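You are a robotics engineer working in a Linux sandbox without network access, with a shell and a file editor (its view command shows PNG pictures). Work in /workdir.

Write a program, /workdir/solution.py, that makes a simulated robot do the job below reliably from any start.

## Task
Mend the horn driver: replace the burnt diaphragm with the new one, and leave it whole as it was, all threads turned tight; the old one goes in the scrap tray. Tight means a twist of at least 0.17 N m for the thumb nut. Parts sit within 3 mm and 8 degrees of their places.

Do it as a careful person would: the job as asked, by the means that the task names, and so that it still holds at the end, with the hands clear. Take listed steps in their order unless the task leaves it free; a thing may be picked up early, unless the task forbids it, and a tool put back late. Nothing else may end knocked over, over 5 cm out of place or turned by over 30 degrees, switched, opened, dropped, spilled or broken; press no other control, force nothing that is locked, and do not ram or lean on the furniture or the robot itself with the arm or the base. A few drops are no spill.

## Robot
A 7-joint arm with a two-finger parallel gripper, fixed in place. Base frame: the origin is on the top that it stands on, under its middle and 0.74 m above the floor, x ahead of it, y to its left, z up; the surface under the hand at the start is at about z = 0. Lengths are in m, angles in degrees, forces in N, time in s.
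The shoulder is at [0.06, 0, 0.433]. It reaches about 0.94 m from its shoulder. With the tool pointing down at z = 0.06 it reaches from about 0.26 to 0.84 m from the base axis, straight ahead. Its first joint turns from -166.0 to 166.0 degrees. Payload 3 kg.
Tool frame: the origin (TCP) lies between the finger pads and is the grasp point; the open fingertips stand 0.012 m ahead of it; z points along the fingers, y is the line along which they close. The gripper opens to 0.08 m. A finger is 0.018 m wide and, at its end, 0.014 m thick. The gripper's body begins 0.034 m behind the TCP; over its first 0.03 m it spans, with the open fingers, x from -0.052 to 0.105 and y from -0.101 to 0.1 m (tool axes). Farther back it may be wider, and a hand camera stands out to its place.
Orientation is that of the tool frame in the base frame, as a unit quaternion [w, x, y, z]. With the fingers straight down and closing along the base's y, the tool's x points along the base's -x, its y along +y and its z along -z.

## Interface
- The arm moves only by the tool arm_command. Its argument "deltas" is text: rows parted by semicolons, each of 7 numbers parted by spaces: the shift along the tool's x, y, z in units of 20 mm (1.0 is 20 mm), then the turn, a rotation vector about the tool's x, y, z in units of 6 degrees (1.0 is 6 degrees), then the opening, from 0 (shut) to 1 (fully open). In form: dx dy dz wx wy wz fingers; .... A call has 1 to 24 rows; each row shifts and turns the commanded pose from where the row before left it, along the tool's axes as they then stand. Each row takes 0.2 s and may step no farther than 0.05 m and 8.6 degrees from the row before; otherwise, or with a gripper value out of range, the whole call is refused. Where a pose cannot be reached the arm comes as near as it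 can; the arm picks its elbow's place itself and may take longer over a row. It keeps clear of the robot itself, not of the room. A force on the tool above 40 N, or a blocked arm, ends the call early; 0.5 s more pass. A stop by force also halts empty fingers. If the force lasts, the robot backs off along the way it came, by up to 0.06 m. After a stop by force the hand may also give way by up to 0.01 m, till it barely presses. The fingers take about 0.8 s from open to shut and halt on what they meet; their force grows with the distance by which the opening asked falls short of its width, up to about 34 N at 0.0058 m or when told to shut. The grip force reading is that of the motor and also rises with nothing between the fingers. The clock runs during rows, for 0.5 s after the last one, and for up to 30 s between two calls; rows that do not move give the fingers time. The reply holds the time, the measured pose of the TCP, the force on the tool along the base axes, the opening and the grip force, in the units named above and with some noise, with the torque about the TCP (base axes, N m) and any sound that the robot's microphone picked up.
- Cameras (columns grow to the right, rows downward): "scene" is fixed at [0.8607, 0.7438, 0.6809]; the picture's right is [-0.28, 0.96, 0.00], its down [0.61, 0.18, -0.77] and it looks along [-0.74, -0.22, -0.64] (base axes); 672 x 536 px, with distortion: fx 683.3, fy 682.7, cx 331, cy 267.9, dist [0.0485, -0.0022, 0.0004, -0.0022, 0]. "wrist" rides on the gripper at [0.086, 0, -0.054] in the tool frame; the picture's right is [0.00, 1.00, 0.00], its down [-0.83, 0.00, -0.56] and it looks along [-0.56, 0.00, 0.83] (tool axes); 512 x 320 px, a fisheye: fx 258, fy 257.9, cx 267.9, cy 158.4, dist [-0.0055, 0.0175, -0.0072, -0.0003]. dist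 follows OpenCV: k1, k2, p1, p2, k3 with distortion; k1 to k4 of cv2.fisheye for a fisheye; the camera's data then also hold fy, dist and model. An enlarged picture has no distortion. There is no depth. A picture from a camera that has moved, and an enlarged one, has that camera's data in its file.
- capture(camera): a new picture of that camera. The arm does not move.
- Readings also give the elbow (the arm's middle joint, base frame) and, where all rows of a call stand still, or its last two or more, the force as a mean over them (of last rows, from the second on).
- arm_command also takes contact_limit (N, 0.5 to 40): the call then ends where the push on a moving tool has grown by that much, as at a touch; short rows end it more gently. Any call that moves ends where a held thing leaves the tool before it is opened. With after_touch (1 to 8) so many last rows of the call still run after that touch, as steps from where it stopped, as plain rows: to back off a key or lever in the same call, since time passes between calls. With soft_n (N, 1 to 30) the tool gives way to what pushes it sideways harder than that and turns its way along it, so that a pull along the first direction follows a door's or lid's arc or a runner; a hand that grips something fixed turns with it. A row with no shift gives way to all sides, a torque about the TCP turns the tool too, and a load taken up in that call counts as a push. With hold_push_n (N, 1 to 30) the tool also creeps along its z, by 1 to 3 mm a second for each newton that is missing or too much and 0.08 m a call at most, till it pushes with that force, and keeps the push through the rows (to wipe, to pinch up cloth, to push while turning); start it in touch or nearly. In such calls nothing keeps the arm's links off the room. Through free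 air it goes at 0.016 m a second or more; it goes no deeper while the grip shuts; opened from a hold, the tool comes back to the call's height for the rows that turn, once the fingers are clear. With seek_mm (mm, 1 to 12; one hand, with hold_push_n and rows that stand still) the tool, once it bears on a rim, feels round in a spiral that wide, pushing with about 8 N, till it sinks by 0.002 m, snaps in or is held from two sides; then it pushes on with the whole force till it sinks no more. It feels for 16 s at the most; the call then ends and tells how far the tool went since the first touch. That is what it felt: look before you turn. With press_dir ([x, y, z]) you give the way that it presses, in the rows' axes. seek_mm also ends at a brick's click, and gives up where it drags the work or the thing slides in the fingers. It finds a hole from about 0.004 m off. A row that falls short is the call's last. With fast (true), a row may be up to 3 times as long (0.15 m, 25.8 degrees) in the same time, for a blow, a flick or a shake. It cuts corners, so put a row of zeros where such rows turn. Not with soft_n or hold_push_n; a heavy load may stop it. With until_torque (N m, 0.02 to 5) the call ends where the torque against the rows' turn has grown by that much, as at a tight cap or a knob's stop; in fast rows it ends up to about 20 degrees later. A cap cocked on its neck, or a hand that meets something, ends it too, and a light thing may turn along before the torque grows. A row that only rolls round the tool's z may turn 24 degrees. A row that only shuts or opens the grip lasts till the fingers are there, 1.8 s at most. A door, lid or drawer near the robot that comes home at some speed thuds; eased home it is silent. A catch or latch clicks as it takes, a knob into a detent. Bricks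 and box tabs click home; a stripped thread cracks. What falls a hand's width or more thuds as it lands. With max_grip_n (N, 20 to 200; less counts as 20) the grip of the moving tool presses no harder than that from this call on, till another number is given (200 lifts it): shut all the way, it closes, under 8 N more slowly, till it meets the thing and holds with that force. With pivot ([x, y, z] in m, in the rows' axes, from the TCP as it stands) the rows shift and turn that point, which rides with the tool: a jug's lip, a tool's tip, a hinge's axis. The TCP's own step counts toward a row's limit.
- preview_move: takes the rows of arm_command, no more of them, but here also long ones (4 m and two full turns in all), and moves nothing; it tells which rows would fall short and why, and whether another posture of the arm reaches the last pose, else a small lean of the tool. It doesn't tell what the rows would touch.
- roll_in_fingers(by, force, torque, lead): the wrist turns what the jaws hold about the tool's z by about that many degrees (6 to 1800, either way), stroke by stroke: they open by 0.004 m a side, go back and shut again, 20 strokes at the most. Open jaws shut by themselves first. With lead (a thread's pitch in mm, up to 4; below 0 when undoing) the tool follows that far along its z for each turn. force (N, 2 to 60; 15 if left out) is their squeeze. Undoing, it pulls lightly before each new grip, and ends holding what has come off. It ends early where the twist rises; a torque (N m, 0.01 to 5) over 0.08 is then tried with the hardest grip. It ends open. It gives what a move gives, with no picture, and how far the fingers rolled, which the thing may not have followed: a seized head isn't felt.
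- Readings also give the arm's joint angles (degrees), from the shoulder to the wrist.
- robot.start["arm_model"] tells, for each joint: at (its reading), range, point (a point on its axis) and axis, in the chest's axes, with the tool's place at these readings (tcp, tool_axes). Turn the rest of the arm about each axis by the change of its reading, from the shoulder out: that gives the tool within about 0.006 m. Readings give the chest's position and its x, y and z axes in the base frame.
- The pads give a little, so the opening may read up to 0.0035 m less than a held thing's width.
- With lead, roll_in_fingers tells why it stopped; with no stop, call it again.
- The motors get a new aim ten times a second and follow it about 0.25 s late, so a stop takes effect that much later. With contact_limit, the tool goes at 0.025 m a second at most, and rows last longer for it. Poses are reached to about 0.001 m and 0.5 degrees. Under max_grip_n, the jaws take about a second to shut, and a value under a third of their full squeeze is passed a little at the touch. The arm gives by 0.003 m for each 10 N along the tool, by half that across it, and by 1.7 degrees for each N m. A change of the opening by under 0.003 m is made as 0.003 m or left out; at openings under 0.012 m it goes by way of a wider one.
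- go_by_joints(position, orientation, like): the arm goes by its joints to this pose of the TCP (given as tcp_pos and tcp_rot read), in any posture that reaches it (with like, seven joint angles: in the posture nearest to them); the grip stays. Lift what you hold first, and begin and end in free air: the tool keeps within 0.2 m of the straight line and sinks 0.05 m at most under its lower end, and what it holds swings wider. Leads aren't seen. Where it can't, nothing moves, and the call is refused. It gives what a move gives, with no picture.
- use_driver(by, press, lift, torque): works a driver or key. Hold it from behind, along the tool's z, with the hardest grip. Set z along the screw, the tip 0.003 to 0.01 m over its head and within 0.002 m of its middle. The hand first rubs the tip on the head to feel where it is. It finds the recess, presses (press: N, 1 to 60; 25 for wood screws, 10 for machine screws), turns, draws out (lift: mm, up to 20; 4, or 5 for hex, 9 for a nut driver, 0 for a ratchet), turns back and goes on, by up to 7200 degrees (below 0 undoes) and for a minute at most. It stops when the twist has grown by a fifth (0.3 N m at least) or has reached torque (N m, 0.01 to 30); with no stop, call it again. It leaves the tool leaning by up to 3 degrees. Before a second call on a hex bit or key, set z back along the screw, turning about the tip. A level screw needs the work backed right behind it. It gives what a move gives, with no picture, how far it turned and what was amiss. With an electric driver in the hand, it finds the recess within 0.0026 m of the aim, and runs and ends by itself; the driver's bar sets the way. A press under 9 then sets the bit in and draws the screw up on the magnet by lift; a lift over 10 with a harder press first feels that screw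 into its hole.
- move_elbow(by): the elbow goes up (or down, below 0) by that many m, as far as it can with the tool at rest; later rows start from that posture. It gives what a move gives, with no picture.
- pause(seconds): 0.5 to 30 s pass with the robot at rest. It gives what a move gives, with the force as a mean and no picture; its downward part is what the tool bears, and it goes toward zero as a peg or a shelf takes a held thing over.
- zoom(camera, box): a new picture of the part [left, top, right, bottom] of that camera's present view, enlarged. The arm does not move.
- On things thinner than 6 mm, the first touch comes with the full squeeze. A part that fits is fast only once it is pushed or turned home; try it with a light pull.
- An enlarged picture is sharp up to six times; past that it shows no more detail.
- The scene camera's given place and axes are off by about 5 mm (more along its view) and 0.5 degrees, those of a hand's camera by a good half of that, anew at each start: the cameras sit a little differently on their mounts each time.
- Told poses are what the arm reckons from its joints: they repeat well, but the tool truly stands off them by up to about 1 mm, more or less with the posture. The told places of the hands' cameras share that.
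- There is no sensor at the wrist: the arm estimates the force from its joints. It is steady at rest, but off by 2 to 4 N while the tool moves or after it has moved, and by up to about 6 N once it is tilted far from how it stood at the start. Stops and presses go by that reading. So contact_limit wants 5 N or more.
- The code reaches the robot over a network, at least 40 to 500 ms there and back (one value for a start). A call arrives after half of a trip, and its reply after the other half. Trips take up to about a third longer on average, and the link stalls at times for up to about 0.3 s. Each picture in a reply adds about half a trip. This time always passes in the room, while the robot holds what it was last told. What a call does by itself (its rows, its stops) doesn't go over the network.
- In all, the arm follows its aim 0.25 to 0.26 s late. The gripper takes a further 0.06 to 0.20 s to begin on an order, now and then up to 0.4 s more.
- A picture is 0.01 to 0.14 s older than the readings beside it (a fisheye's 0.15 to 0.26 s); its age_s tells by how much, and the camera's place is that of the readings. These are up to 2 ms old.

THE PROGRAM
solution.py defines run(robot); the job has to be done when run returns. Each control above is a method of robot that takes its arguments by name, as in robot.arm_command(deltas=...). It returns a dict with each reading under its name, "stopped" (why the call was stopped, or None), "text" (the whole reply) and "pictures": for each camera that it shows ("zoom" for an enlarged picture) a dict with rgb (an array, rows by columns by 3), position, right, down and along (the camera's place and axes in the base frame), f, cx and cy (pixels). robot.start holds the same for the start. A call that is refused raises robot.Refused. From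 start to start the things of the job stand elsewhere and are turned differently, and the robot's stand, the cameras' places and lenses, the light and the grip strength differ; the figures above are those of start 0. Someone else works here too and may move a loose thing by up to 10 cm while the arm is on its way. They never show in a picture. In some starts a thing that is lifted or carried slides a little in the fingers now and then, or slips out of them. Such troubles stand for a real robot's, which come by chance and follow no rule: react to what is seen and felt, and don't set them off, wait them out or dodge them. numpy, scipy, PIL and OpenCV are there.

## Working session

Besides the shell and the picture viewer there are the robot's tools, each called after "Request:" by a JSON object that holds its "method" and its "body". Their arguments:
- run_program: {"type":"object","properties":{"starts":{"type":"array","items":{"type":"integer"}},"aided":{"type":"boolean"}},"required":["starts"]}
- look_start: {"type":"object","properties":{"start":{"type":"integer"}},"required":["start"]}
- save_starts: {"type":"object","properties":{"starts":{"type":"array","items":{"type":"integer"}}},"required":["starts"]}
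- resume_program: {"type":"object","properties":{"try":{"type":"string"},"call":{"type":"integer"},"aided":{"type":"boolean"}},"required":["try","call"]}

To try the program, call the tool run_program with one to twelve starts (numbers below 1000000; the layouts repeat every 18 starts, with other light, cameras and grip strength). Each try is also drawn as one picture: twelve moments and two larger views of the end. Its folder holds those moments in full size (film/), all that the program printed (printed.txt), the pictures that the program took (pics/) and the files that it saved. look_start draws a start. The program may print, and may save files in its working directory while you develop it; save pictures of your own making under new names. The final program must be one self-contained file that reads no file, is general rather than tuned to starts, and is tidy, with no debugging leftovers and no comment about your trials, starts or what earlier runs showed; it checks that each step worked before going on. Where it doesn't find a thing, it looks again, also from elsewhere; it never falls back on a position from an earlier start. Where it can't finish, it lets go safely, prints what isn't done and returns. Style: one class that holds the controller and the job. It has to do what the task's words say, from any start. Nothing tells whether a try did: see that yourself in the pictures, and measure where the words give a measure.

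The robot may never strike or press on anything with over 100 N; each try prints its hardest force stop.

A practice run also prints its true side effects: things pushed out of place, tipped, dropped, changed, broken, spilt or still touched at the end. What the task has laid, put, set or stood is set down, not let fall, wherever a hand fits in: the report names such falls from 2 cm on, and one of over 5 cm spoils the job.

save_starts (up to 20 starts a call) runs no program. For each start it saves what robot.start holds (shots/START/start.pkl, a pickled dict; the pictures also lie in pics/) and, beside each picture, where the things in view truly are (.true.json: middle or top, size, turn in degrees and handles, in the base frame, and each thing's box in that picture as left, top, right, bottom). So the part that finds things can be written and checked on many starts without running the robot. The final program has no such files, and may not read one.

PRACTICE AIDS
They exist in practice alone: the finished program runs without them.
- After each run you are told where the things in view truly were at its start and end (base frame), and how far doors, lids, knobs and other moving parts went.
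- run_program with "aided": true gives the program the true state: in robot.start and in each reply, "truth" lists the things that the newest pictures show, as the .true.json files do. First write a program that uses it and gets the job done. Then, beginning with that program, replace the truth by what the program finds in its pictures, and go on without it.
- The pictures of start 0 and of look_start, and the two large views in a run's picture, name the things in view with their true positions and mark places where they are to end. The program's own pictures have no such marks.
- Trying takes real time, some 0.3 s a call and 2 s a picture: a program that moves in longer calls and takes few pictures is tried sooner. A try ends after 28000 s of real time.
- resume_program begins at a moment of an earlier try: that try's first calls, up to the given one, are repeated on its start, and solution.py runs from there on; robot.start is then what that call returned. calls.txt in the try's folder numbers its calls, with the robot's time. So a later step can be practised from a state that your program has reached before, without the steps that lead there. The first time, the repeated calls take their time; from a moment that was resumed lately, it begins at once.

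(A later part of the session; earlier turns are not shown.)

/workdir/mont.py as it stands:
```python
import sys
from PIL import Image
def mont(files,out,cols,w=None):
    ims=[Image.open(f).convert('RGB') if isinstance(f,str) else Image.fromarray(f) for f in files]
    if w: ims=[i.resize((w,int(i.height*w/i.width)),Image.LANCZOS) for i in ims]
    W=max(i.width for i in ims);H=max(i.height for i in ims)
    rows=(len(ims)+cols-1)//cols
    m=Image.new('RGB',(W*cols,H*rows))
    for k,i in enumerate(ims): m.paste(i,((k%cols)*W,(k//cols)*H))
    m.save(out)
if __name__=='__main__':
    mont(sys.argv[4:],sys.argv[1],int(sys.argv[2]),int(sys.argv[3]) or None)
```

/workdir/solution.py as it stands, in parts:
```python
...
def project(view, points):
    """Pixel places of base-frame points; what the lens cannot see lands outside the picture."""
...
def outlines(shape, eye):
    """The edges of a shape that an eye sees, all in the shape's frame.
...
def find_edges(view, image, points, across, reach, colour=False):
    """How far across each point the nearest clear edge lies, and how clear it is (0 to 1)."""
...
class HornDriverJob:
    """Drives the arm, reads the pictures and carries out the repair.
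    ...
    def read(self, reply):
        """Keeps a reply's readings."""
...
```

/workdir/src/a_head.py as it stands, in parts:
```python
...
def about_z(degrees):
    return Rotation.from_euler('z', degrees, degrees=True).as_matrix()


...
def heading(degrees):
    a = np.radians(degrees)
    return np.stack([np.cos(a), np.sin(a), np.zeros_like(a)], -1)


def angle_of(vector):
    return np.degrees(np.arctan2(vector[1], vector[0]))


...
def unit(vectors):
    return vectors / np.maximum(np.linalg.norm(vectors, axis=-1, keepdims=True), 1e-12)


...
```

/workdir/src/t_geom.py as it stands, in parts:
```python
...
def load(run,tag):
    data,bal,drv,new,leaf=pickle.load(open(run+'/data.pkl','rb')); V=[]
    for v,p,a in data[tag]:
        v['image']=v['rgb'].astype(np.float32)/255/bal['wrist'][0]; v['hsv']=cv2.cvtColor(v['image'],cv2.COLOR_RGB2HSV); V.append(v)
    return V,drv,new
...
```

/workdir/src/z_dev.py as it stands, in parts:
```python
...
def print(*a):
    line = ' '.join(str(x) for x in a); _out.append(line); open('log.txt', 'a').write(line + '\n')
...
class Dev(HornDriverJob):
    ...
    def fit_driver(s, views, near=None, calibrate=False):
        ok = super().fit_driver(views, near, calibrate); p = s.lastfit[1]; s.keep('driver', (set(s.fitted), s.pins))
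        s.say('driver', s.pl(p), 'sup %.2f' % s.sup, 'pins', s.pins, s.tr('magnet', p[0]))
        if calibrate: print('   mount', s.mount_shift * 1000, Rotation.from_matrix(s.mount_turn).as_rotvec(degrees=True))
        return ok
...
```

```bash
cd /workdir && for s in 5 7; do grep -v "was aske\|was ask F" runs/021_start$s/log.txt | grep -i "held\|lower\|again\|preview\|!" | cut -c1-150; echo; done
```

```text
[42 111s] held first nut [ 0.9  0.5 -0.1] lean [0.1 1.5] yaw 122.2 sup 0.81 open 0.024
[50 121s] lower first nut [118.7 588.5  25.4] turn-az 150 lean [-1.2  0.9] above 1.1 miss [-0.1  0.5 -0.5]
[74 197s] held second nut [0.6 0.5 0.3] lean [0.1 0.2] yaw 123.7 sup 0.85 open 0.024
[79 205s] lower second nut [137.  675.4  25.8] turn-az 120 lean [-0.   0.2] above 1.0 miss [-0.5  0.1  0.1]
[101 279s] held third nut [ 0.5 -0.3 -0.9] lean [0.4 0.2] yaw 129.0 sup 0.87 open 0.0243
[109 290s] lower third nut [239.9 444.3  24.6] turn-az 150 lean [0.2 0.4] above 1.2 miss [-0.3 -0.4 -0.3]
[125 308s] held cover [-0.1 -0.1 11.5] lean [ 0.  -2.1] yaw -150.5 sup 0.67 open 0.0594
[129 316s] lower cover [101.2 470.3  24.5] turn-az 100 lean [ 0.2 -2.1] above 0.1 miss [-0.3  0.3  0.2]
the fingers did not close on the burnt; trying again
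the fingers did not close on the burnt; trying again
the fingers did not close on the burnt; trying again
[191 392s] held burnt [-0.6  0.3 13.6] lean [0.  0.2] yaw -136.0 sup 0.75 open 0.051
[197 402s] lower burnt [302.  301.1  24.3] turn-az 160 lean [-0.1  0.1] above 0.9 miss [-0.1  0.3  0.2]
[226 437s] held new [-0.3 -0.2  8.7] lean [-0.2 -0. ] yaw 159.7 sup 0.84 open 0.0504
[232 444s] held new [-0.1  0.5  9.3] lean [-0.1  0.2] yaw 159.7 sup 0.83 open 0.0504
[240 454s] lower new [280.2 600.6  65. ] turn-az 41 lean [ 0. -0.] above 7.2 miss [-0.4  0.3  0.3]
[245 457s] held new [-0.5  0.2  9.3] lean [-0.2  0.4] yaw 159.6 sup 0.84 open 0.0504
[251 466s] lower new [278.9 600.3  65.1] turn-az 40 lean [ 0. -0.] above 3.3 miss [-0.3  0.1 -0. ]
[256 469s] held new [-0.7  0.3  9.3] lean [-0.2  0.2] yaw 159.6 sup 0.85 open 0.0504
[260 476s] lower new [279.9 600.3  65.1] turn-az 40 lean [ 0. -0.] above 0.3 miss [ 0.   0.2 -0.1]
the cover is no longer where it was; trying again
the fingers did not close on the cover; trying again
[321 550s] held cover [ 0.8  0.1 11.5] lean [-0.3 -1.9] yaw -150.5 sup 0.68 open 0.0594
[324 554s] held cover [ 0.7 -0.  11.3] lean [-0.3 -0.2] yaw -150.1 sup 0.79 open 0.0594
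[329 563s] lower cover [279.  600.4  76.6] turn-az 110 lean [ 0. -0.] above 0.5 miss [0.1 0.2 0.2]
[351 588s] held first nut [0.1 0.5 6. ] lean [-0.1  0.1] yaw -60.3 sup 0.84 open 0.0237
[357 595s] held first nut [-0.2  0.1  6. ] lean [-0.2 -0.3] yaw -60.3 sup 0.83 open 0.0237
[365 604s] lower first nut [256.6 640.2  94.3] turn-az 165 lean [ 0. -0.] above 1.5 miss [-0.5 -0.2 -0. ]
the fingers did not close on the second nut; trying again
[410 699s] held second nut [0.2 0.3 5.4] lean [-0.1 -0.5] yaw 125.0 sup 0.84 open 0.0237
[415 702s] held second nut [0.3 0.1 5.5] lean [-0.1 -0.8] yaw 125.0 sup 0.82 open 0.0237
[423 711s] lower second nut [257.6 559.9  93.8] turn-az 165 lean [ 0. -0.] above 1.2 miss [-0.6 -0.1 -0. ]
[453 789s] held third nut [0.7 0.7 6.3] lean [-0.  -0.6] yaw -125.1 sup 0.93 open 0.0237
[458 794s] held third nut [0.  0.  6.7] lean [ 0.1 -1.2] yaw -125.1 sup 0.87 open 0.0237
[464 802s] lower third nut [325.5 602.6  95. ] turn-az 165 lean [ 0. -0.] above 2.9 miss [-0.2  0.5 -0.1]
[469 805s] held third nut [0.2 0.3 6.6] lean [ 0.2 -1.1] yaw -125.1 sup 0.85 open 0.0237
[477 814s] lower third nut [325.7 602.   94.9] turn-az 165 lean [ 0. -0.] above 2.2 miss [ 0.1 -0.6  0.1]
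[482 817s] held third nut [0.3 0.2 7.7] lean [0.2 0.1] yaw -125.1 sup 0.88 open 0.0237
[488 825s] lower third nut [326.4 602.2  96. ] turn-az 165 lean [ 0. -0.] above 1.2 miss [-0.3 -0.6  0.2]
(0.6 -2 0.19)(0.7 -0 0.28)(0.6 -1 0.14)   ! 515 roll_in_fingers the twist at the wrist rose to the torque asked for F [-0.8, 0.8, -1.9]
(0.5 -3 0.08)(0.5 -3 0.06)(0.5 -2 0.14)   ! 530 roll_in_fingers the twist at the wrist rose to the torque asked for F [0.2, 1.4, -2.2]
(0.7 -0 0.26)(0.4 -3 0.26)(0.4 -1 0.33)   ! 545 roll_in_fingers the twist at the wrist rose to the torque asked for F [-0.1, -0.3, -0.8]

[46 123s] held first nut [ 2.2 -0.1 -0.1] lean [-0.1  0.1] yaw 124.7 sup 0.91 open 0.0239
[54 134s] lower first nut [136.5 574.3  25.4] turn-az 120 lean [-0.2  0. ] above 0.7 miss [ 0.5  0.1 -0.2]
[77 212s] held second nut [0.8 0.  0.5] lean [-0.1  0.5] yaw 128.3 sup 0.83 open 0.0239
[84 222s] lower second nut [119.3 488.2  26. ] turn-az 150 lean [-0.5  0.3] above 1.0 miss [ 0.2 -0.6  0.1]
[106 298s] held third nut [ 0.2  0.1 -0.5] lean [0.  1.2] yaw 132.9 sup 0.81 open 0.0239
[110 305s] lower third nut [199.3 361.4  25. ] turn-az 130 lean [-0.4  1.1] above 0.9 miss [ 0.2 -0.4  0. ]
the fingers did not close on the cover; trying again
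the fingers did not close on the cover; trying again
[150 351s] held cover [ 0.4 -0.   7.8] lean [ 0.2 -2.4] yaw -150.3 sup 0.63 open 0.0596
[158 364s] lower cover [  4.8 441.2  20.8] turn-az 80 lean [ 0.  -2.4] above 0.2 miss [ 0.8  1.  -0. ]
the fingers did not close on the burnt; trying again
the fingers did not close on the burnt; trying again
[205 426s] held burnt [-0.4  0.1 17.4] lean [ 0.4 -0.1] yaw -144.4 sup 0.73 open 0.0508
[212 438s] lower burnt [299.5 200.7  28.2] turn-az 170 lean [0.4 0.1] above 0.7 miss [ 0.4 -0.   0.2]
[240 477s] held new [-0.4  0.5 11.3] lean [ 0.1 -7.4] yaw 30.1 sup 0.86 open 0.0506
[245 482s] held new [-0.5  0.2 11.5] lean [ 0.3 -7.4] yaw 30.1 sup 0.86 open 0.0506
[253 494s] lower new [278.  498.4  67.2] turn-az 174 lean [ 6.6 -3.4] above 3.5 miss [ 0.2  0.7 -0.2]
[258 498s] held new [-0.5  0.2 11.4] lean [ 0.2 -7.2] yaw 30.0 sup 0.86 open 0.0506
[266 510s] lower new [278.8 497.8  67.2] turn-az 175 lean [ 6.5 -3.2] above 0.2 miss [ 0.1  0.7 -0.3]
the fingers did not close on the cover; trying again
[309 567s] held cover [-0.1 -0.  11.6] lean [ 0.1 -0.2] yaw -30.0 sup 0.80 open 0.0592
[312 572s] held cover [-0.  -0.3 11.5] lean [ 0.2 -0.2] yaw -29.9 sup 0.78 open 0.0592
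[316 580s] lower cover [279.1 499.5  76.8] turn-az -6 lean [ 0. -0.] above 0.4 miss [-0.   0.6  0.1]
[338 606s] held first nut [ 0.7 -0.   5.8] lean [-0.   0.2] yaw 140.2 sup 0.85 open 0.0239
[343 610s] held first nut [1.6 0.4 5.8] lean [-0.1  0.6] yaw 140.2 sup 0.84 open 0.0239
[351 620s] lower first nut [254.6 538.4  94.1] turn-az 165 lean [ 0. -0.] above 1.5 miss [ 0.7  0.3 -0. ]
the fingers did not close on the second nut; trying again
the fingers did not close on the second nut; trying again
[411 736s] held second nut [-0.3 -0.6  7. ] lean [ 0.1 -0.6] yaw -139.7 sup 0.89 open 0.0239
[416 741s] held second nut [-0.5 -0.2  6.6] lean [ 0.1 -0.5] yaw -139.7 sup 0.88 open 0.0239
[421 748s] lower second nut [257.4 460.1  94.9] turn-az 165 lean [ 0. -0.] above 0.9 miss [-0.  -0.3 -0.1]
[455 831s] held third nut [ 1.3 -0.1  1.3] lean [-0.2  0.2] yaw -140.4 sup 0.90 open 0.0239
[460 836s] held third nut [1.1 0.1 1.7] lean [-0.4  0.3] yaw -140.4 sup 0.90 open 0.0238
[465 844s] lower third nut [324.6 500.   90. ] turn-az 165 lean [ 0. -0.] above 0.9 miss [ 0.7 -0.2 -0.1]
(0.2 -1 0.29)(-0.2 -1 0.20)(-0.4 -0 0.06)   ! 496 roll_in_fingers the twist at the wrist rose to the torque asked for F [-1.0, 1.2, 0.3]
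(0.5 -0 0.13)(0.5 1 0.19)(0.5 0 0.08)   ! 514 roll_in_fingers the twist at the wrist rose to the torque asked for F [-1.2, 0.8, 0.0]
(0.0 0 0.22)(0.0 1 0.31)(0.2 -0 0.35)   ! 531 roll_in_fingers the twist at the wrist rose to the torque asked for F [-1.0, 1.2, 0.0]
```

```bash
cd /workdir && ls runs/021_start2/pics | grep png | tr '\n' ' ' | cut -c1-1300; echo; cat runs/021_start2/pics/$(ls runs/021_start2/pics | grep scene.json | tail -1) | cut -c1-600; python3 - <<E
import pickle
s=pickle.load(open('shots/2/start.pkl','rb'))
print(s['arm_model']); print({k:v for k,v in s.items() if k not in ('pictures','arm_model','text')})
E
```

```text
000_scene.png 000_wrist.png 001_wrist.png 006_wrist.png 007_scene.png 009_zoom.png 010_wrist.png 013_zoom.png 014_wrist.png 017_zoom.png 019_zoom.png 020_wrist.png 023_zoom.png 025_zoom.png 026_wrist.png 033_zoom.png 059_zoom.png 072_zoom.png 078_zoom.png 101_zoom.png 110_zoom.png 115_zoom.png 137_zoom.png 149_zoom.png 152_zoom.png 156_zoom.png 165_zoom.png 177_zoom.png 180_wrist.png 183_zoom.png 187_zoom.png 194_zoom.png 198_scene.png 223_wrist.png 224_zoom.png 228_zoom.png 231_wrist.png 232_scene.png 235_wrist.png 239_wrist.png 240_scene.png 248_wrist.png 249_zoom.png 252_zoom.png 253_wrist.png 257_zoom.png 263_wrist.png 266_zoom.png 269_zoom.png 270_wrist.png 274_zoom.png 282_wrist.png 283_zoom.png 286_zoom.png 287_wrist.png 291_zoom.png 298_wrist.png 299_zoom.png 303_zoom.png 304_wrist.png 308_zoom.png 317_zoom.png 321_zoom.png 322_zoom.png 332_zoom.png 333_zoom.png 343_zoom.png 346_zoom.png 350_wrist.png 351_zoom.png 354_zoom.png 358_zoom.png 365_zoom.png 368_wrist.png 369_zoom.png 373_zoom.png 377_zoom.png 386_zoom.png 389_zoom.png 401_zoom.png 414_zoom.png 417_wrist.png 420_zoom.png 423_zoom.png 427_zoom.png 430_zoom.png 434_zoom.png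 440_zoom.png 444_zoom.png 445_zoom.png 468_wrist.png 469_zoom.png 472_zoom.png 476_zoom.png 484_wrist.png 487_zoom.png 490_zoom.png 494_zoom.

{"position": [0.69, -1.1912, 0.8737], "right": [0.8104, 0.5859, 0.0], "down": [0.3465, -0.4792, -0.8064], "along": [-0.4725, 0.6535, -0.5914], "f": 718.3, "cx": 331.0, "cy": 267.9, "fy": 717.6, "dist": [0.0485, -0.0022, 0.0004, -0.0022, 0], "model": "radial", "age_s": 0.121}
{'at': [-34.59, -3.42, -0.05, 148.14, -0.03, 35.27, -34.64], 'range': [[-164.0, 164.0], [-99.0, 99.0], [-164.0, 164.0], [6.0, 174.0], [-164.0, 164.0], [-33.0, 179.0], [-209.0, 119.0]], 'point': [[0.06, 0.0, 0.0], [0.06, 0.0, 0.0], [0.0445, 0.0107, 0.3155], [0.1122, -0.0361, 0.3204], [0.3501, -0.2005, 0.0545], [0.3501, -0.2005, 0.0545], [0.4225, -0.2505, -0.0525]], 'axis': [[0.0, 0.0, 1.0], [0.5677, 0.8232, 0.0], [-0.0491, 0.0338, 0.9982], [0.5685, 0.8227, 0.0001], [0.4751, -0.3283, -0.8164], [0.5681, 0.823, -0.0003], [-0.0001, -0.0002, -1.0]], 'slides': [False, False, False, False, False, False, False], 'tcp': [0.4225, -0.2505, -0.1525], 'tool_axes': [[-1.0, -0.0005, 0.0001], [-0.0005, 1.0, -0.0002], [-0.0001, -0.0002, -1.0]]}
{'stopped': None, 'time_s': 0.0, 'tcp_pos': [0.4223, -0.2505, 0.2803], 'tcp_rot': [0.0, 0.0, 1.0, 0.0], 'force': [0.0, 0.0, 0.0], 'wrist_torque': [0.01, 0.0, 0.01], 'opening': 0.0799, 'grip_force': 0.1, 'joint angles': [-34.6, -3.4, -0.1, 148.1, 0.0, 35.3, -34.6], 'elbow': [0.112, -0.0359, 0.753], 'chest position': [-0.0002, -0.0, 0.433], 'chest axes': [[1.0, 0.0, 0.0], [0.0, 1.0, 0.0], [0.0, 0.0, 1.0]]}
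```

```bash
cd /workdir && P=runs/021_start2/pics; python3 mont.py v/a.png 3 640 $P/198_scene.png $P/232_scene.png $P/240_scene.png $P/231_wrist.png $P/239_wrist.png $P/248_wrist.png
```

```text
(no output)
```

View /workdir/v/a.png

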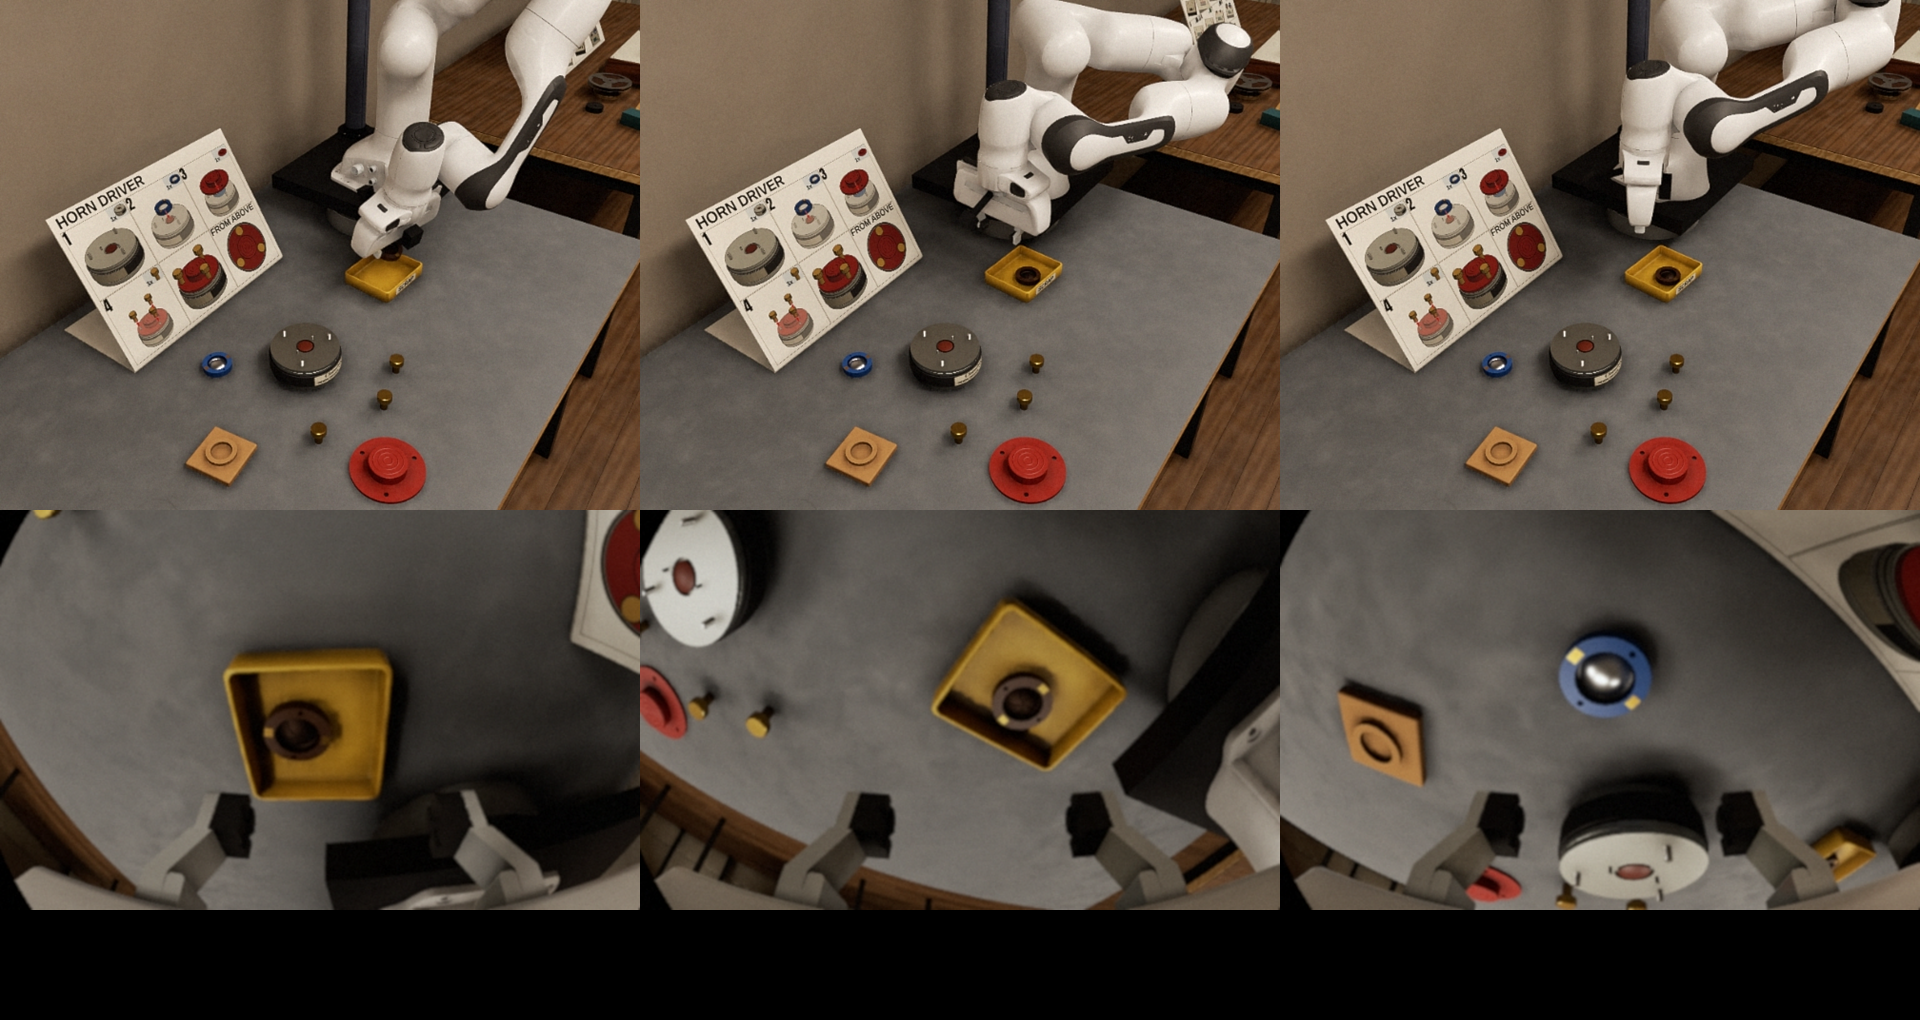

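```bash
cd /workdir && cat src/t_geom.py | head -70; sed -n 270,300p src/b_motion.py >/dev/null; sed -n 1,45p src/c_fit.py
```

```text
import sys,pickle,glob,time; sys.path.append(".")
exec(open('src/a_head.py').read()); exec(open('src/a2_shapes.py').read())
from mont import mont
def load(run,tag):
    data,bal,drv,new,leaf=pickle.load(open(run+'/data.pkl','rb')); V=[]
    for v,p,a in data[tag]:
        v['image']=v['rgb'].astype(np.float32)/255/bal['wrist'][0]; v['hsv']=cv2.cvtColor(v['image'],cv2.COLOR_RGB2HSV); V.append(v)
    return V,drv,new
def place(V,ms,mt):
    for v in V:
        T=v['tool']; v['eye']=np.array(v['position'])+T@ms; v['axes']=np.array([v['right'],v['down'],v['along']])@(T@mt@T.T).T
def fit(shape,c,A,V,sig,stages,mount=None,msig=None):
    ms,mt=mount if mount else (np.zeros(3),np.eye(3))
    for reach,col in stages:
        place(V,ms,mt); J=[];D=[];W=[];info=[]
        for vi,v in enumerate(V):
            P,M,pc,b=outlines(shape,A.T@(v['eye']-c)); Pl=P;Ml=M; P=c+P@A.T; M=M@A.T
            if col:
                d=np.zeros(len(P));w=d.copy()
                for name in {s[5] for s in shape if s[5]}:
                    k=b&np.array([s[5]==name for s in shape])[pc]
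                    d[k],w[k]=find_edges(v,mask_of(v,name),P[k],M[k],reach,True)
            else: d,w=find_edges(v,v['image'],P,M,reach)
            J.append(np.hstack([M,np.cross(P-c,M),-M@v['tool'],-np.cross(P-v['eye'],M)@v['tool']]));D.append(d);W.append(w); info.append((P,M,pc,b,Pl,Ml,d,w))
        J,D,W=map(np.concatenate,(J,D,W)); S=np.r_[sig,msig if msig is not None else np.zeros(6)]; Js=J*S; x=np.zeros(12); sc=reach/4
        for it in range(6):
            r=D-Js@x; ww=W/(1+(r/(sc*(3 if it<2 else 1)))**2)**2
            x=np.linalg.solve(Js.T@(Js*ww[:,None])+np.eye(12)*sc**2,Js.T@(ww*D))
        x*=S; c=c+x[:3]; A=spin(x[3:6])@A; ms=ms+x[6:9]; mt=spin(x[9:])@mt
    place(V,ms,mt)
    return c,A,(ms,mt),info
def draw(v,inf,scale=2):
    im=cv2.resize(v['rgb'],None,fx=scale,fy=scale,interpolation=cv2.INTER_CUBIC); P,M,pc,b,_,_,d,w=inf
    for u,dd,ww in zip(project(v,P),d,w):
        cv2.circle(im,tuple(((u+0.5)*scale-0.5).round().astype(int).tolist()),1,(0,255,0) if ww>0.2 and abs(dd)<0.0003 else (255,0,255),-1)
    return im
if __name__=='__main__':
  studs=[0.046*heading(a)[:2] for a in (90,210,330)]
  for run in sorted(glob.glob('runs/019_*')):
    V,drv,new=load(run,'cal')
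    cover=[(0,0,0.052,0.057,0.058,'red')]
    c,A,m,info=fit(cover,at_height(drv,0),np.eye(3),V,[.01,.01,0,0,0,0],[(0.01,1),(0.006,1),(0.003,1),(0.002,1)],None,[.003]*3+[.005]*3)
    ang=np.arange(0,360,1.); sc=sum(sample(v,mask_of(v,'brass'),(c+0.046*heading(ang)+0.088*UP)[:,None]+0.009*heading(np.arange(0,360,30))).mean(1) for v in V)
    yaw=gaussian_filter1d(sc.reshape(3,120).sum(0),4,mode='wrap').argmax()-90
    A=about_z(yaw)
    shape=cover+[(0,0,0.057,0.074,0.030,None)]+[(*s,0.077,0.087,0.0122,None) for s in studs]+[(*s,0.088,0.088,0.011,None) for s in studs]+[(*s,0.057,0.077,0.006,None) for s in studs]
    c,A,m,info=fit(shape,c,A,V,[.01,.01,0,0,0,.1],[(0.002,0),(0.001,0),(0.001,0),(0.0007,0)],m,[.003]*3+[.005]*3)
    print(run,c.round(4),round(angle_of(A[:,0]),2),(m[0]*1000).round(2),Rotation.from_matrix(m[1]).as_rotvec(degrees=True).round(2))
    pickle.dump((c,A,m),open(run+'/cal.pkl','wb'))
    if run.endswith('start0'):
        mont([draw(v,i) for v,i in zip(V[1:4:2],info[1:4:2])],'v/a.png',2)

    # ---------------------------------------------------------------- fitting shapes

    def fit(self, shape, place, views, freedom, reaches, colour=False, frame=np.eye(3), calibrate=False):
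        """Moves a shape until its edges lie on those of the pictures.

        freedom tells how far it may shift along and turn about the axes of frame (m, radians).
        With colour, the borders of its coloured pieces are used; with calibrate, the hand camera's
        mount is corrected too. Returns the place and the share of edges that were found there.
        """
        centre, axes = place
        spread = np.r_[freedom, np.repeat([0.002, 0.004], 3) * calibrate]
        moved = np.zeros(12)
        for reach in reaches:
            slopes, offsets, weights = [], [], []
            for view in views:
                points, across, pieces, borders = outlines(shape, axes.T @ (view['eye'] - centre))
                points, across, image = centre + points @ axes.T, across @ axes.T, view['image']
                if colour:
                    tint = next(piece[5] for piece in shape if piece[5])
                    use = borders & np.array([piece[5] == tint for piece in shape])[pieces]
                    points, across, image = points[use], across[use], mask_of(view, tint)
                if not len(points):
                    return place, 0.0
                offset, weight = find_edges(view, image, points, across, reach, colour)
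                slopes.append(np.hstack([across @ frame, np.cross(points - centre, across) @ frame,
                                         -across @ view['tool'],
                                         -np.cross(points - view['eye'], across) @ view['tool']]))
                offsets.append(offset)
                weights.append(weight)
            slopes, offsets, weights = map(np.concatenate, (slopes, offsets, weights))
            slopes, step = slopes * spread / reach, np.zeros(12)
            for tolerance in (1.0, 0.7, 0.5, 0.35, 0.35):
                trust = 4 * weights / (1 + ((offsets / reach - slopes @ step) / tolerance) ** 2) ** 2
                step = np.linalg.solve(slopes.T @ (slopes * trust[:, None]) + np.eye(12),
                                       slopes.T @ (trust * offsets / reach) - moved)
            moved += step
            step *= spread
            centre, axes = centre + frame @ step[:3], spin(frame @ step[3:6]) @ axes
            if calibrate:
                self.mount_shift += step[6:9]
                self.mount_turn = spin(step[9:]) @ self.mount_turn
                for view in views:
                    self.place_camera(view)
        return (centre, axes), np.mean((weights > 0.15) & (np.abs(offsets) < 0.6 * reach))
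```

```bash
cd /workdir && cat > src/t_fits.py <<'E'
import sys,pickle,glob,json,time; sys.path.append(".")
exec(open('solution.py').read().split('import pickle, time')[0])
from mont import mont
from PIL import Image
np.set_printoptions(suppress=True, linewidth=200, precision=2)
_idx={}
def pic(run,v,bal):
    if run not in _idx:
        _idx[run]=[(f,json.load(open(f))) for f in sorted(glob.glob(run+'/pics/*.json')) if 'true' not in f]
    f=min(_idx[run],key=lambda t:np.abs(np.array(t[1]['position'])-v['position']).sum()+abs(t[1]['f']-v['f'])+abs(t[1]['cx']-v['cx'])+np.abs(np.array(t[1]['along'])-v['along']).sum()+abs(t[1]['age_s']-v['age_s']))[0]
    v=dict(v); v['file']=f; v['rgb']=np.array(Image.open(f[:-4]+'png').convert('RGB')); v['image']=v['rgb'].astype(np.float32)/255/bal[0].astype(np.float32); v['hsv']=cv2.cvtColor(v['image'],cv2.COLOR_RGB2HSV); return v
def fits(run,want=None):
    for tag,n,shape,place,views,bal,sup,extra in pickle.load(open(run+'/fits.pkl','rb')):
        if want is None or want(tag,n,extra): yield dict(run=run,tag=tag,n=n,shape=shape,place=place,views=[pic(run,v,bal) for v in views],sup=sup,extra=extra)
def draw(v,shape,place,scale=2,reach=0.0007):
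    c,A=place; P,M,pc,b=outlines(shape,A.T@(v['eye']-c)); P=c+P@A.T; M=M@A.T; d,w=find_edges(v,v['image'],P,M,reach)
    im=cv2.resize(v['rgb'],None,fx=scale,fy=scale,interpolation=cv2.INTER_CUBIC)
    for u,dd,ww in zip(project(v,P),d,w):
        cv2.circle(im,tuple(((u+0.5)*scale-0.5).round().astype(int).tolist()),1,(0,255,0) if ww>0.15 and abs(dd)<0.6*reach else (255,0,255),-1)
    return im
def job():
    j=HornDriverJob.__new__(HornDriverJob); j.bodies={}; j.places={}; return j
if __name__=='__main__':
    ims=[]
    for a in sys.argv[3:]:
        run,ns=a.split(':'); ns=[int(x) for x in ns.split(',')]
        for f in fits('runs/'+run,lambda t,n,e:n in ns):
            for v in f['views']: ims.append(draw(v,f['shape'],f['place'])); print(f['tag'],f['n'],v['file'],v['rgb'].shape)
    w=int(sys.argv[2]); ims=[cv2.resize(i,(w,int(i.shape[0]*w/i.shape[1])),interpolation=cv2.INTER_AREA) for i in ims]
    mont(ims,'v/a.png',int(sys.argv[1]))
E
cat mont.py; python3 src/t_fits.py 2 950 021_start1:227,411 021_start2:281,399
```

```text
import sys
from PIL import Image
def mont(files,out,cols,w=None):
    ims=[Image.open(f).convert('RGB') if isinstance(f,str) else Image.fromarray(f) for f in files]
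    if w: ims=[i.resize((w,int(i.height*w/i.width)),Image.LANCZOS) for i in ims]
    W=max(i.width for i in ims);H=max(i.height for i in ims)
    rows=(len(ims)+cols-1)//cols
    m=Image.new('RGB',(W*cols,H*rows))
    for k,i in enumerate(ims): m.paste(i,((k%cols)*W,(k//cols)*H))
    m.save(out)
if __name__=='__main__':
    mont(sys.argv[4:],sys.argv[1],int(sys.argv[2]),int(sys.argv[3]) or None)
driver 227 runs/021_start1/pics/265_zoom.json (512, 512, 3)
driver 411 runs/021_start1/pics/458_zoom.json (512, 512, 3)
driver 281 runs/021_start2/pics/321_zoom.json (512, 512, 3)
driver 399 runs/021_start2/pics/444_zoom.json (512, 512, 3)
```

View /workdir/v/a.png

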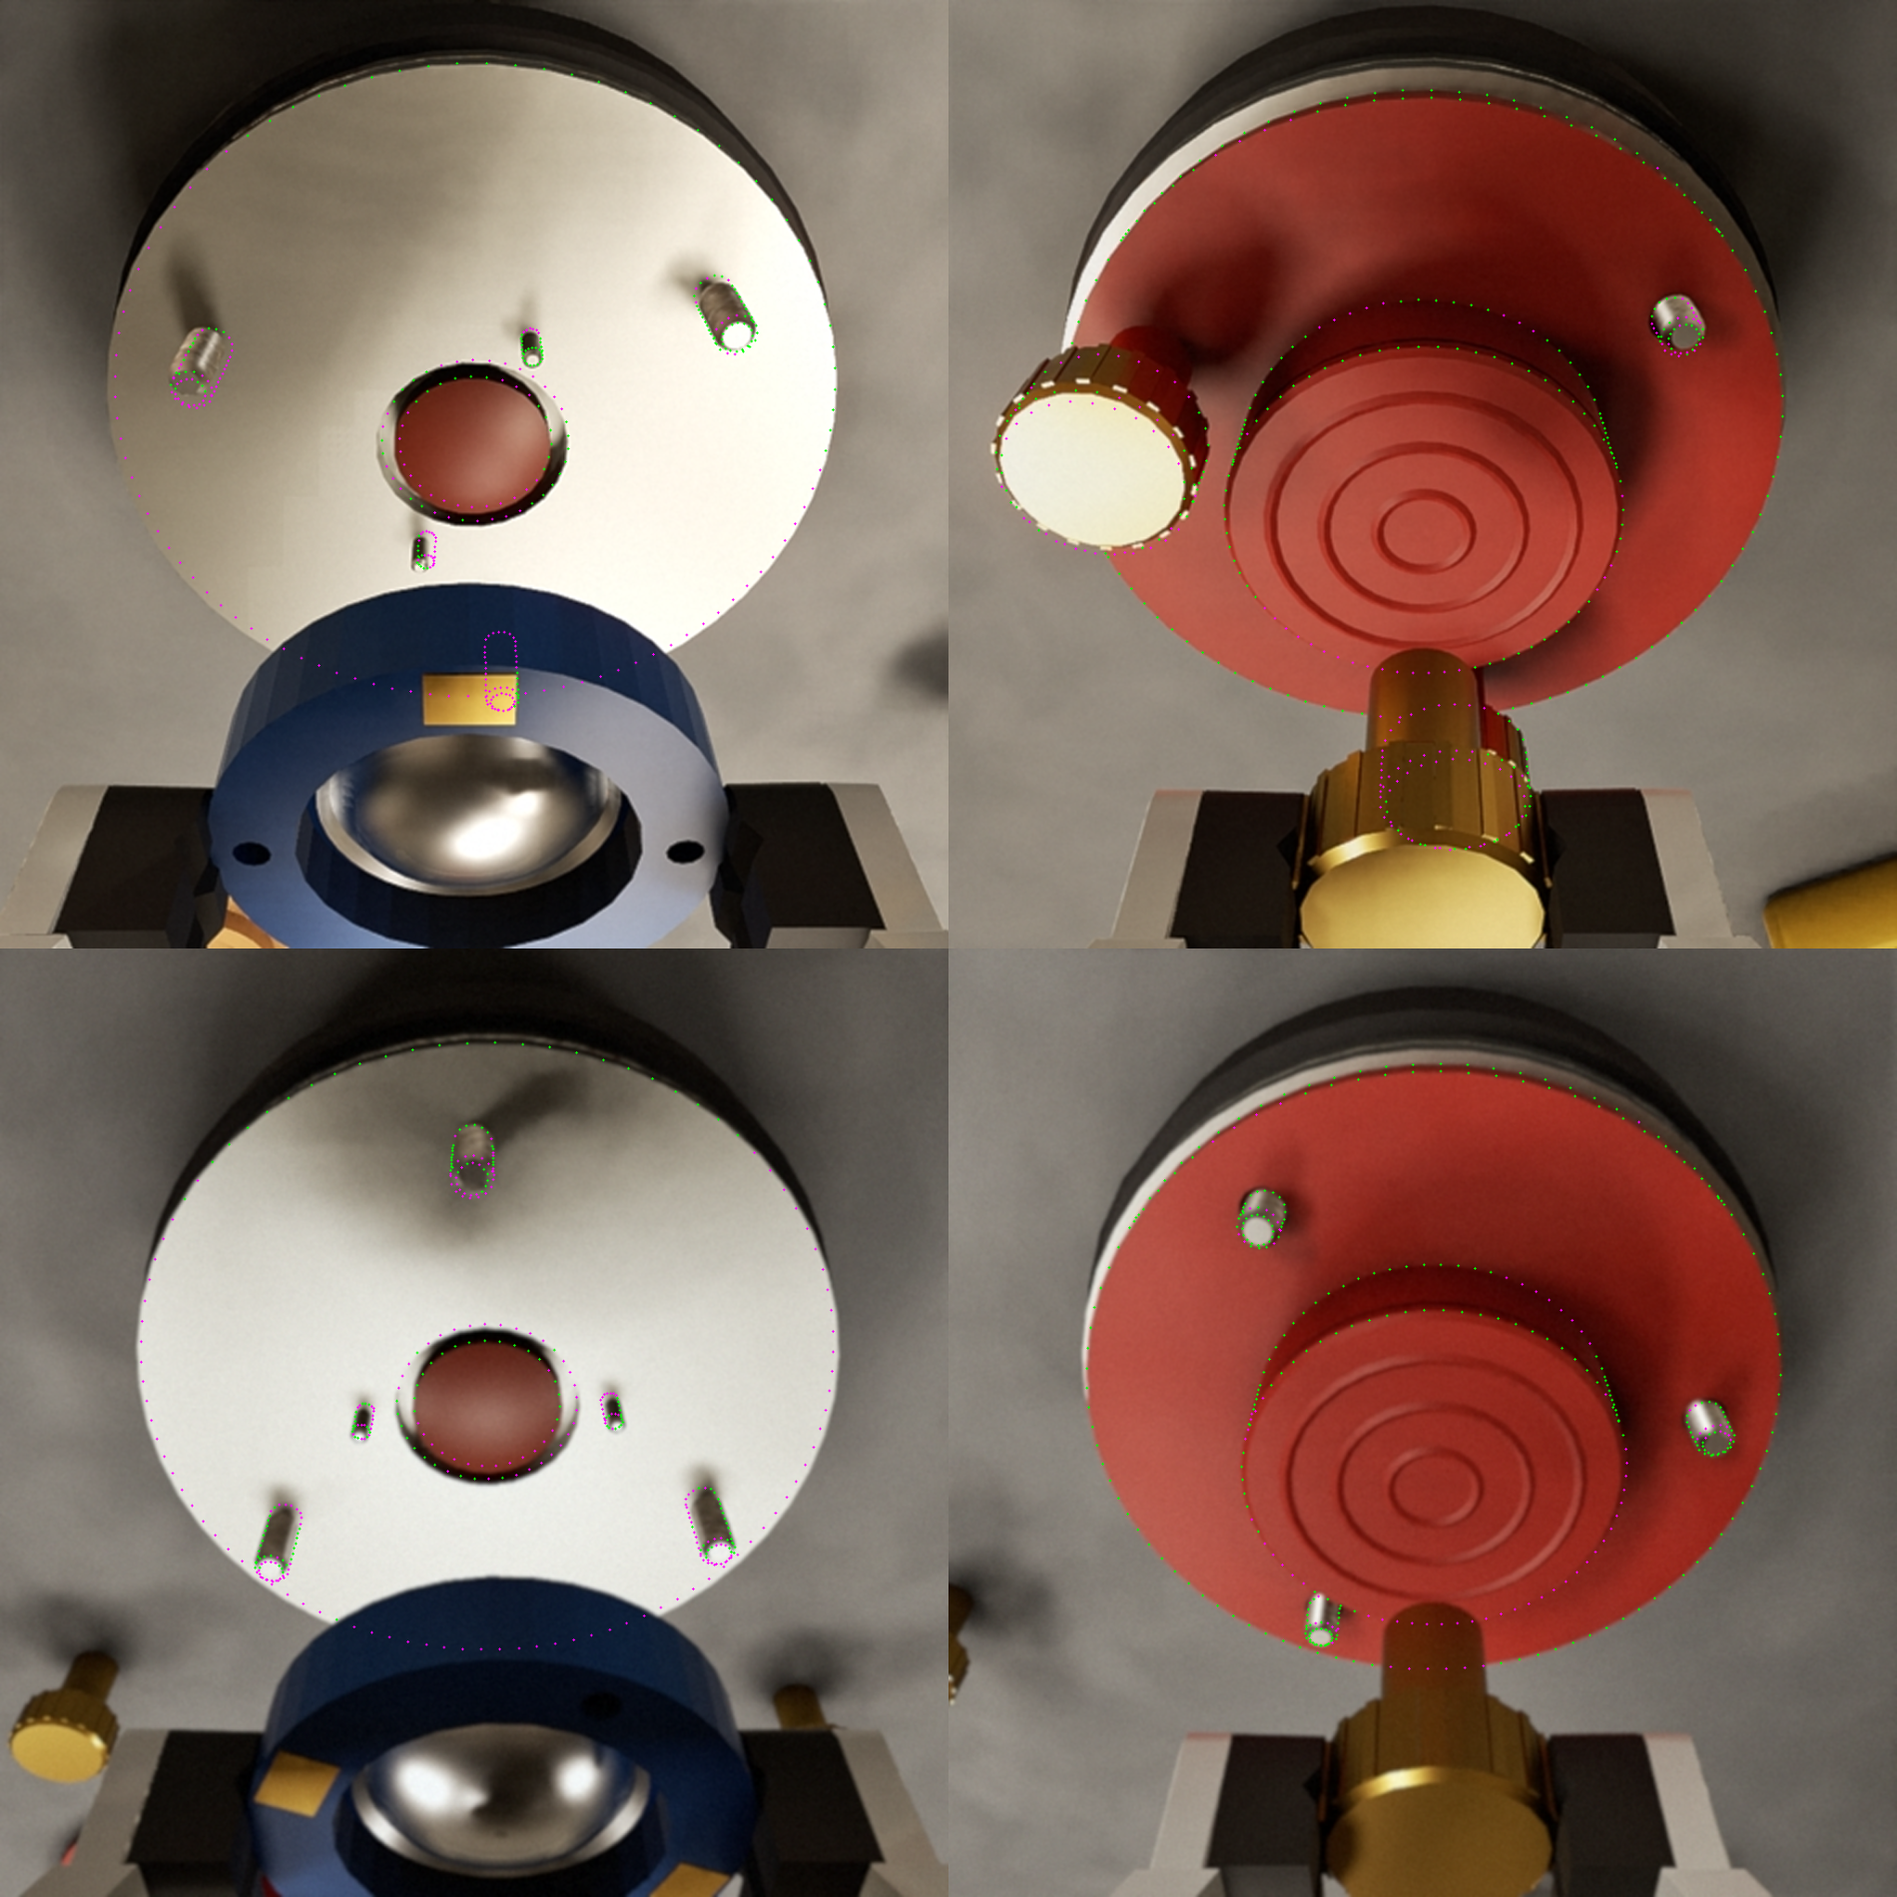

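```bash
cd /workdir && cat > src/t_geom5.py <<'E'
exec(open('src/t_fits.py').read().split("if __name__")[0])
F=[]
for run in sorted(glob.glob('runs/021_*')):
    F+=list(fits(run,lambda t,n,e:t=='driver' and 'cover' not in e[0]))
print(len(F))
G=dict(plate=[0.061,0.050],pole=[0.013,0.050],ring=[0.0155,0.050],stud=[0.003,0.0645],tip=[0.002,0.0655],pin=[0.0015,0.0575],dia=[0.026,0.0625],well=[0.0175,0.0625],diab=[0,0.050],R=[0.046,0.02175])
def mk(f):
    fitted,pins=f['extra']; z=G['plate'][1]; S=[('plate',(0,0,z,z,G['plate'][0],None))]
    if fitted: S+=[('dia',(0,0,z,G['dia'][1],G['dia'][0],None)),('well',(0,0,G['dia'][1],G['dia'][1],G['well'][0],None))]
    else:
        S+=[(k,(0,0,G[k][1],G[k][1],G[k][0],None)) for k in ('pole','ring')]
        S+=[('pin',(*(s*G['R'][1]*heading(pins)[:2]),z,G['pin'][1],G['pin'][0],None)) for s in (-1,1)]
    for a in (90,210,330):
        x,y=G['R'][0]*heading(a)[:2]; S+=[('stud',(x,y,z,G['stud'][1],G['stud'][0],None)),('tip',(x,y,G['tip'][1],G['tip'][1],G['tip'][0],None))]
    return [s[0] for s in S],[s[1] for s in S]
K=list(G)
for reach in (0.0015,0.0012,0.001,0.0007,0.0007,0.0005,0.0005):
    rows=[];D=[];W=[];L=[]
    for i,f in enumerate(F):
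        lab,sh=mk(f); c,A=f['place']; v=f['views'][0]
        P,M,pc,b=outlines(sh,A.T@(v['eye']-c)); d,w=find_edges(v,v['image'],c+P@A.T,M@A.T,reach)
        J=np.zeros((len(P),2*len(K)+3*len(F))); o=2*len(K)+3*i
        J[:,o:o+2]=M[:,:2]; J[:,o+2]=np.cross(P,M)[:,2]/0.05
        for k in range(len(P)):
            s=sh[pc[k]]; l=lab[pc[k]]; j=2*K.index(l); J[k,j]=unit(P[k,:2]-s[:2])@M[k,:2]
            if l=='well': J[k,2*K.index('dia')+1]=M[k,2]
            elif abs(P[k,2]-s[3])<1e-6: J[k,j+1]=M[k,2]
            elif abs(P[k,2]-s[2])<1e-6: J[k,1]=M[k,2]
            if l in('stud','tip','pin'): J[k,2*K.index('R')+(l=='pin')]=unit(np.array(s[:2]))@M[k,:2]
            L.append(l)
        rows.append(J);D.append(d);W.append(w)
    J,D,W=map(np.concatenate,(rows,D,W)); x=np.zeros(J.shape[1]); L=np.array(L)
    for it in range(6):
        ww=W/(1+((D-J@x)/(reach/3))**2)**2; x=np.linalg.solve(J.T@(J*ww[:,None])+0.05*np.eye(len(x)),J.T@(ww*D))
    for j,k in enumerate(K): G[k]=[G[k][0]+x[2*j],G[k][1]+x[2*j+1]]
    for i,f in enumerate(F):
        o=2*len(K)+3*i; c,A=f['place']; f['place']=(c+A@[x[o],x[o+1],0],A@about_z(np.degrees(x[o+2]/0.05)))
print({k:(np.array(v)*1000).round(2).tolist() for k,v in G.items()})
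for k in set(L): m=(L==k); print(k,'sup %.2f'%np.mean((W[m]>0.15)&(abs(D[m])<0.0003)),'mad %.2f'%(1000*np.median(abs(D[m&(W>0.15)]))))
for f in F: print(f['run'],f['n'],f['extra'],(f['place'][0]*1000).round(1),round(angle_of(f['place'][1][:,0]),1))
e=[f for f in F if not f['extra'][0]]
mont([draw(f['views'][0],mk(f)[1],f['place']) for f in (e[0],e[3],F[0],e[6])],'v/a.png',2,900)
E
python3 src/t_geom5.py
```

```text
30
{'plate': [60.55, 51.31], 'pole': [13.39, 51.11], 'ring': [15.98, 50.91], 'stud': [2.88, 65.16], 'tip': [2.12, 64.27], 'pin': [1.21, 58.5], 'dia': [26.13, 62.21], 'well': [17.29, 62.5], 'diab': [0.0, 50.0], 'R': [46.38, 21.94]}
dia sup 0.87 mad 0.09
ring sup 0.82 mad 0.11
well sup 0.87 mad 0.10
stud sup 0.61 mad 0.12
pole sup 0.87 mad 0.11
plate sup 0.81 mad 0.09
pin sup 0.81 mad 0.12
runs/021_start1 143 ({'burnt'}, 0.0) [279.3 599.5   0. ] 30.3
runs/021_start1 227 (set(), 60) [279.4 600.    0. ] 30.1
runs/021_start1 237 (set(), 60) [279.2 599.6   0. ] 30.3
runs/021_start1 251 ({'new'}, 60) [278.8 599.5   0. ] 30.2
runs/021_start1 254 ({'new'}, 60) [278.9 599.5   0. ] 30.3
runs/021_start2 149 ({'burnt'}, 0.0) [ 170.5 -500.6    0. ] -29.9
runs/021_start2 281 (set(), 120) [ 170.7 -500.2    0. ] -29.8
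runs/021_start2 291 (set(), 120) [ 170.3 -501.     0. ] -30.1
runs/021_start2 302 ({'new'}, 120) [ 170.7 -501.     0. ] -30.0
runs/021_start2 305 ({'new'}, 120) [ 170.3 -501.2    0. ] -29.9
runs/021_start2 323 ({'new'}, 120) [ 169.8 -499.8    0. ] -30.0
runs/021_start5 138 ({'burnt'}, 0.0) [278.6 600.    0. ] 30.3
runs/021_start5 152 ({'burnt'}, 0.0) [278.5 600.1   0. ] 30.4
runs/021_start5 166 ({'burnt'}, 0.0) [278.9 599.9   0. ] 30.3
runs/021_start5 180 ({'burnt'}, 0.0) [278.5 599.8   0. ] 30.4
runs/021_start5 231 (set(), 60) [279.5 600.2   0. ] 30.3
runs/021_start5 244 (set(), 60) [279.  600.4   0. ] 30.1
runs/021_start5 255 (set(), 60) [278.8 600.5   0. ] 30.2
runs/021_start5 265 ({'new'}, 60) [279.1 601.4   0. ] 31.1
runs/021_start5 268 ({'new'}, 60) [278.9 600.5   0. ] 30.3
runs/021_start5 284 ({'new'}, 60) [278.8 600.4   0. ] 29.9
runs/021_start5 304 ({'new'}, 60) [279.7 600.7   0. ] 30.2
runs/021_start7 167 ({'burnt'}, 0.0) [279.1 499.5   0. ] 30.4
runs/021_start7 181 ({'burnt'}, 0.0) [279.  499.6   0. ] 30.5
runs/021_start7 195 ({'burnt'}, 0.0) [279.  499.5   0. ] 30.5
runs/021_start7 244 (set(), 60) [279.  499.3   0. ] 30.4
runs/021_start7 257 (set(), 60) [279.5 498.9   0. ] 30.7
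runs/021_start7 271 ({'new'}, 60) [279.4 499.    0. ] 30.6
runs/021_start7 274 ({'new'}, 60) [279.4 498.8   0. ] 30.4
runs/021_start7 292 ({'new'}, 60) [279.  499.5   0. ] 30.5
```

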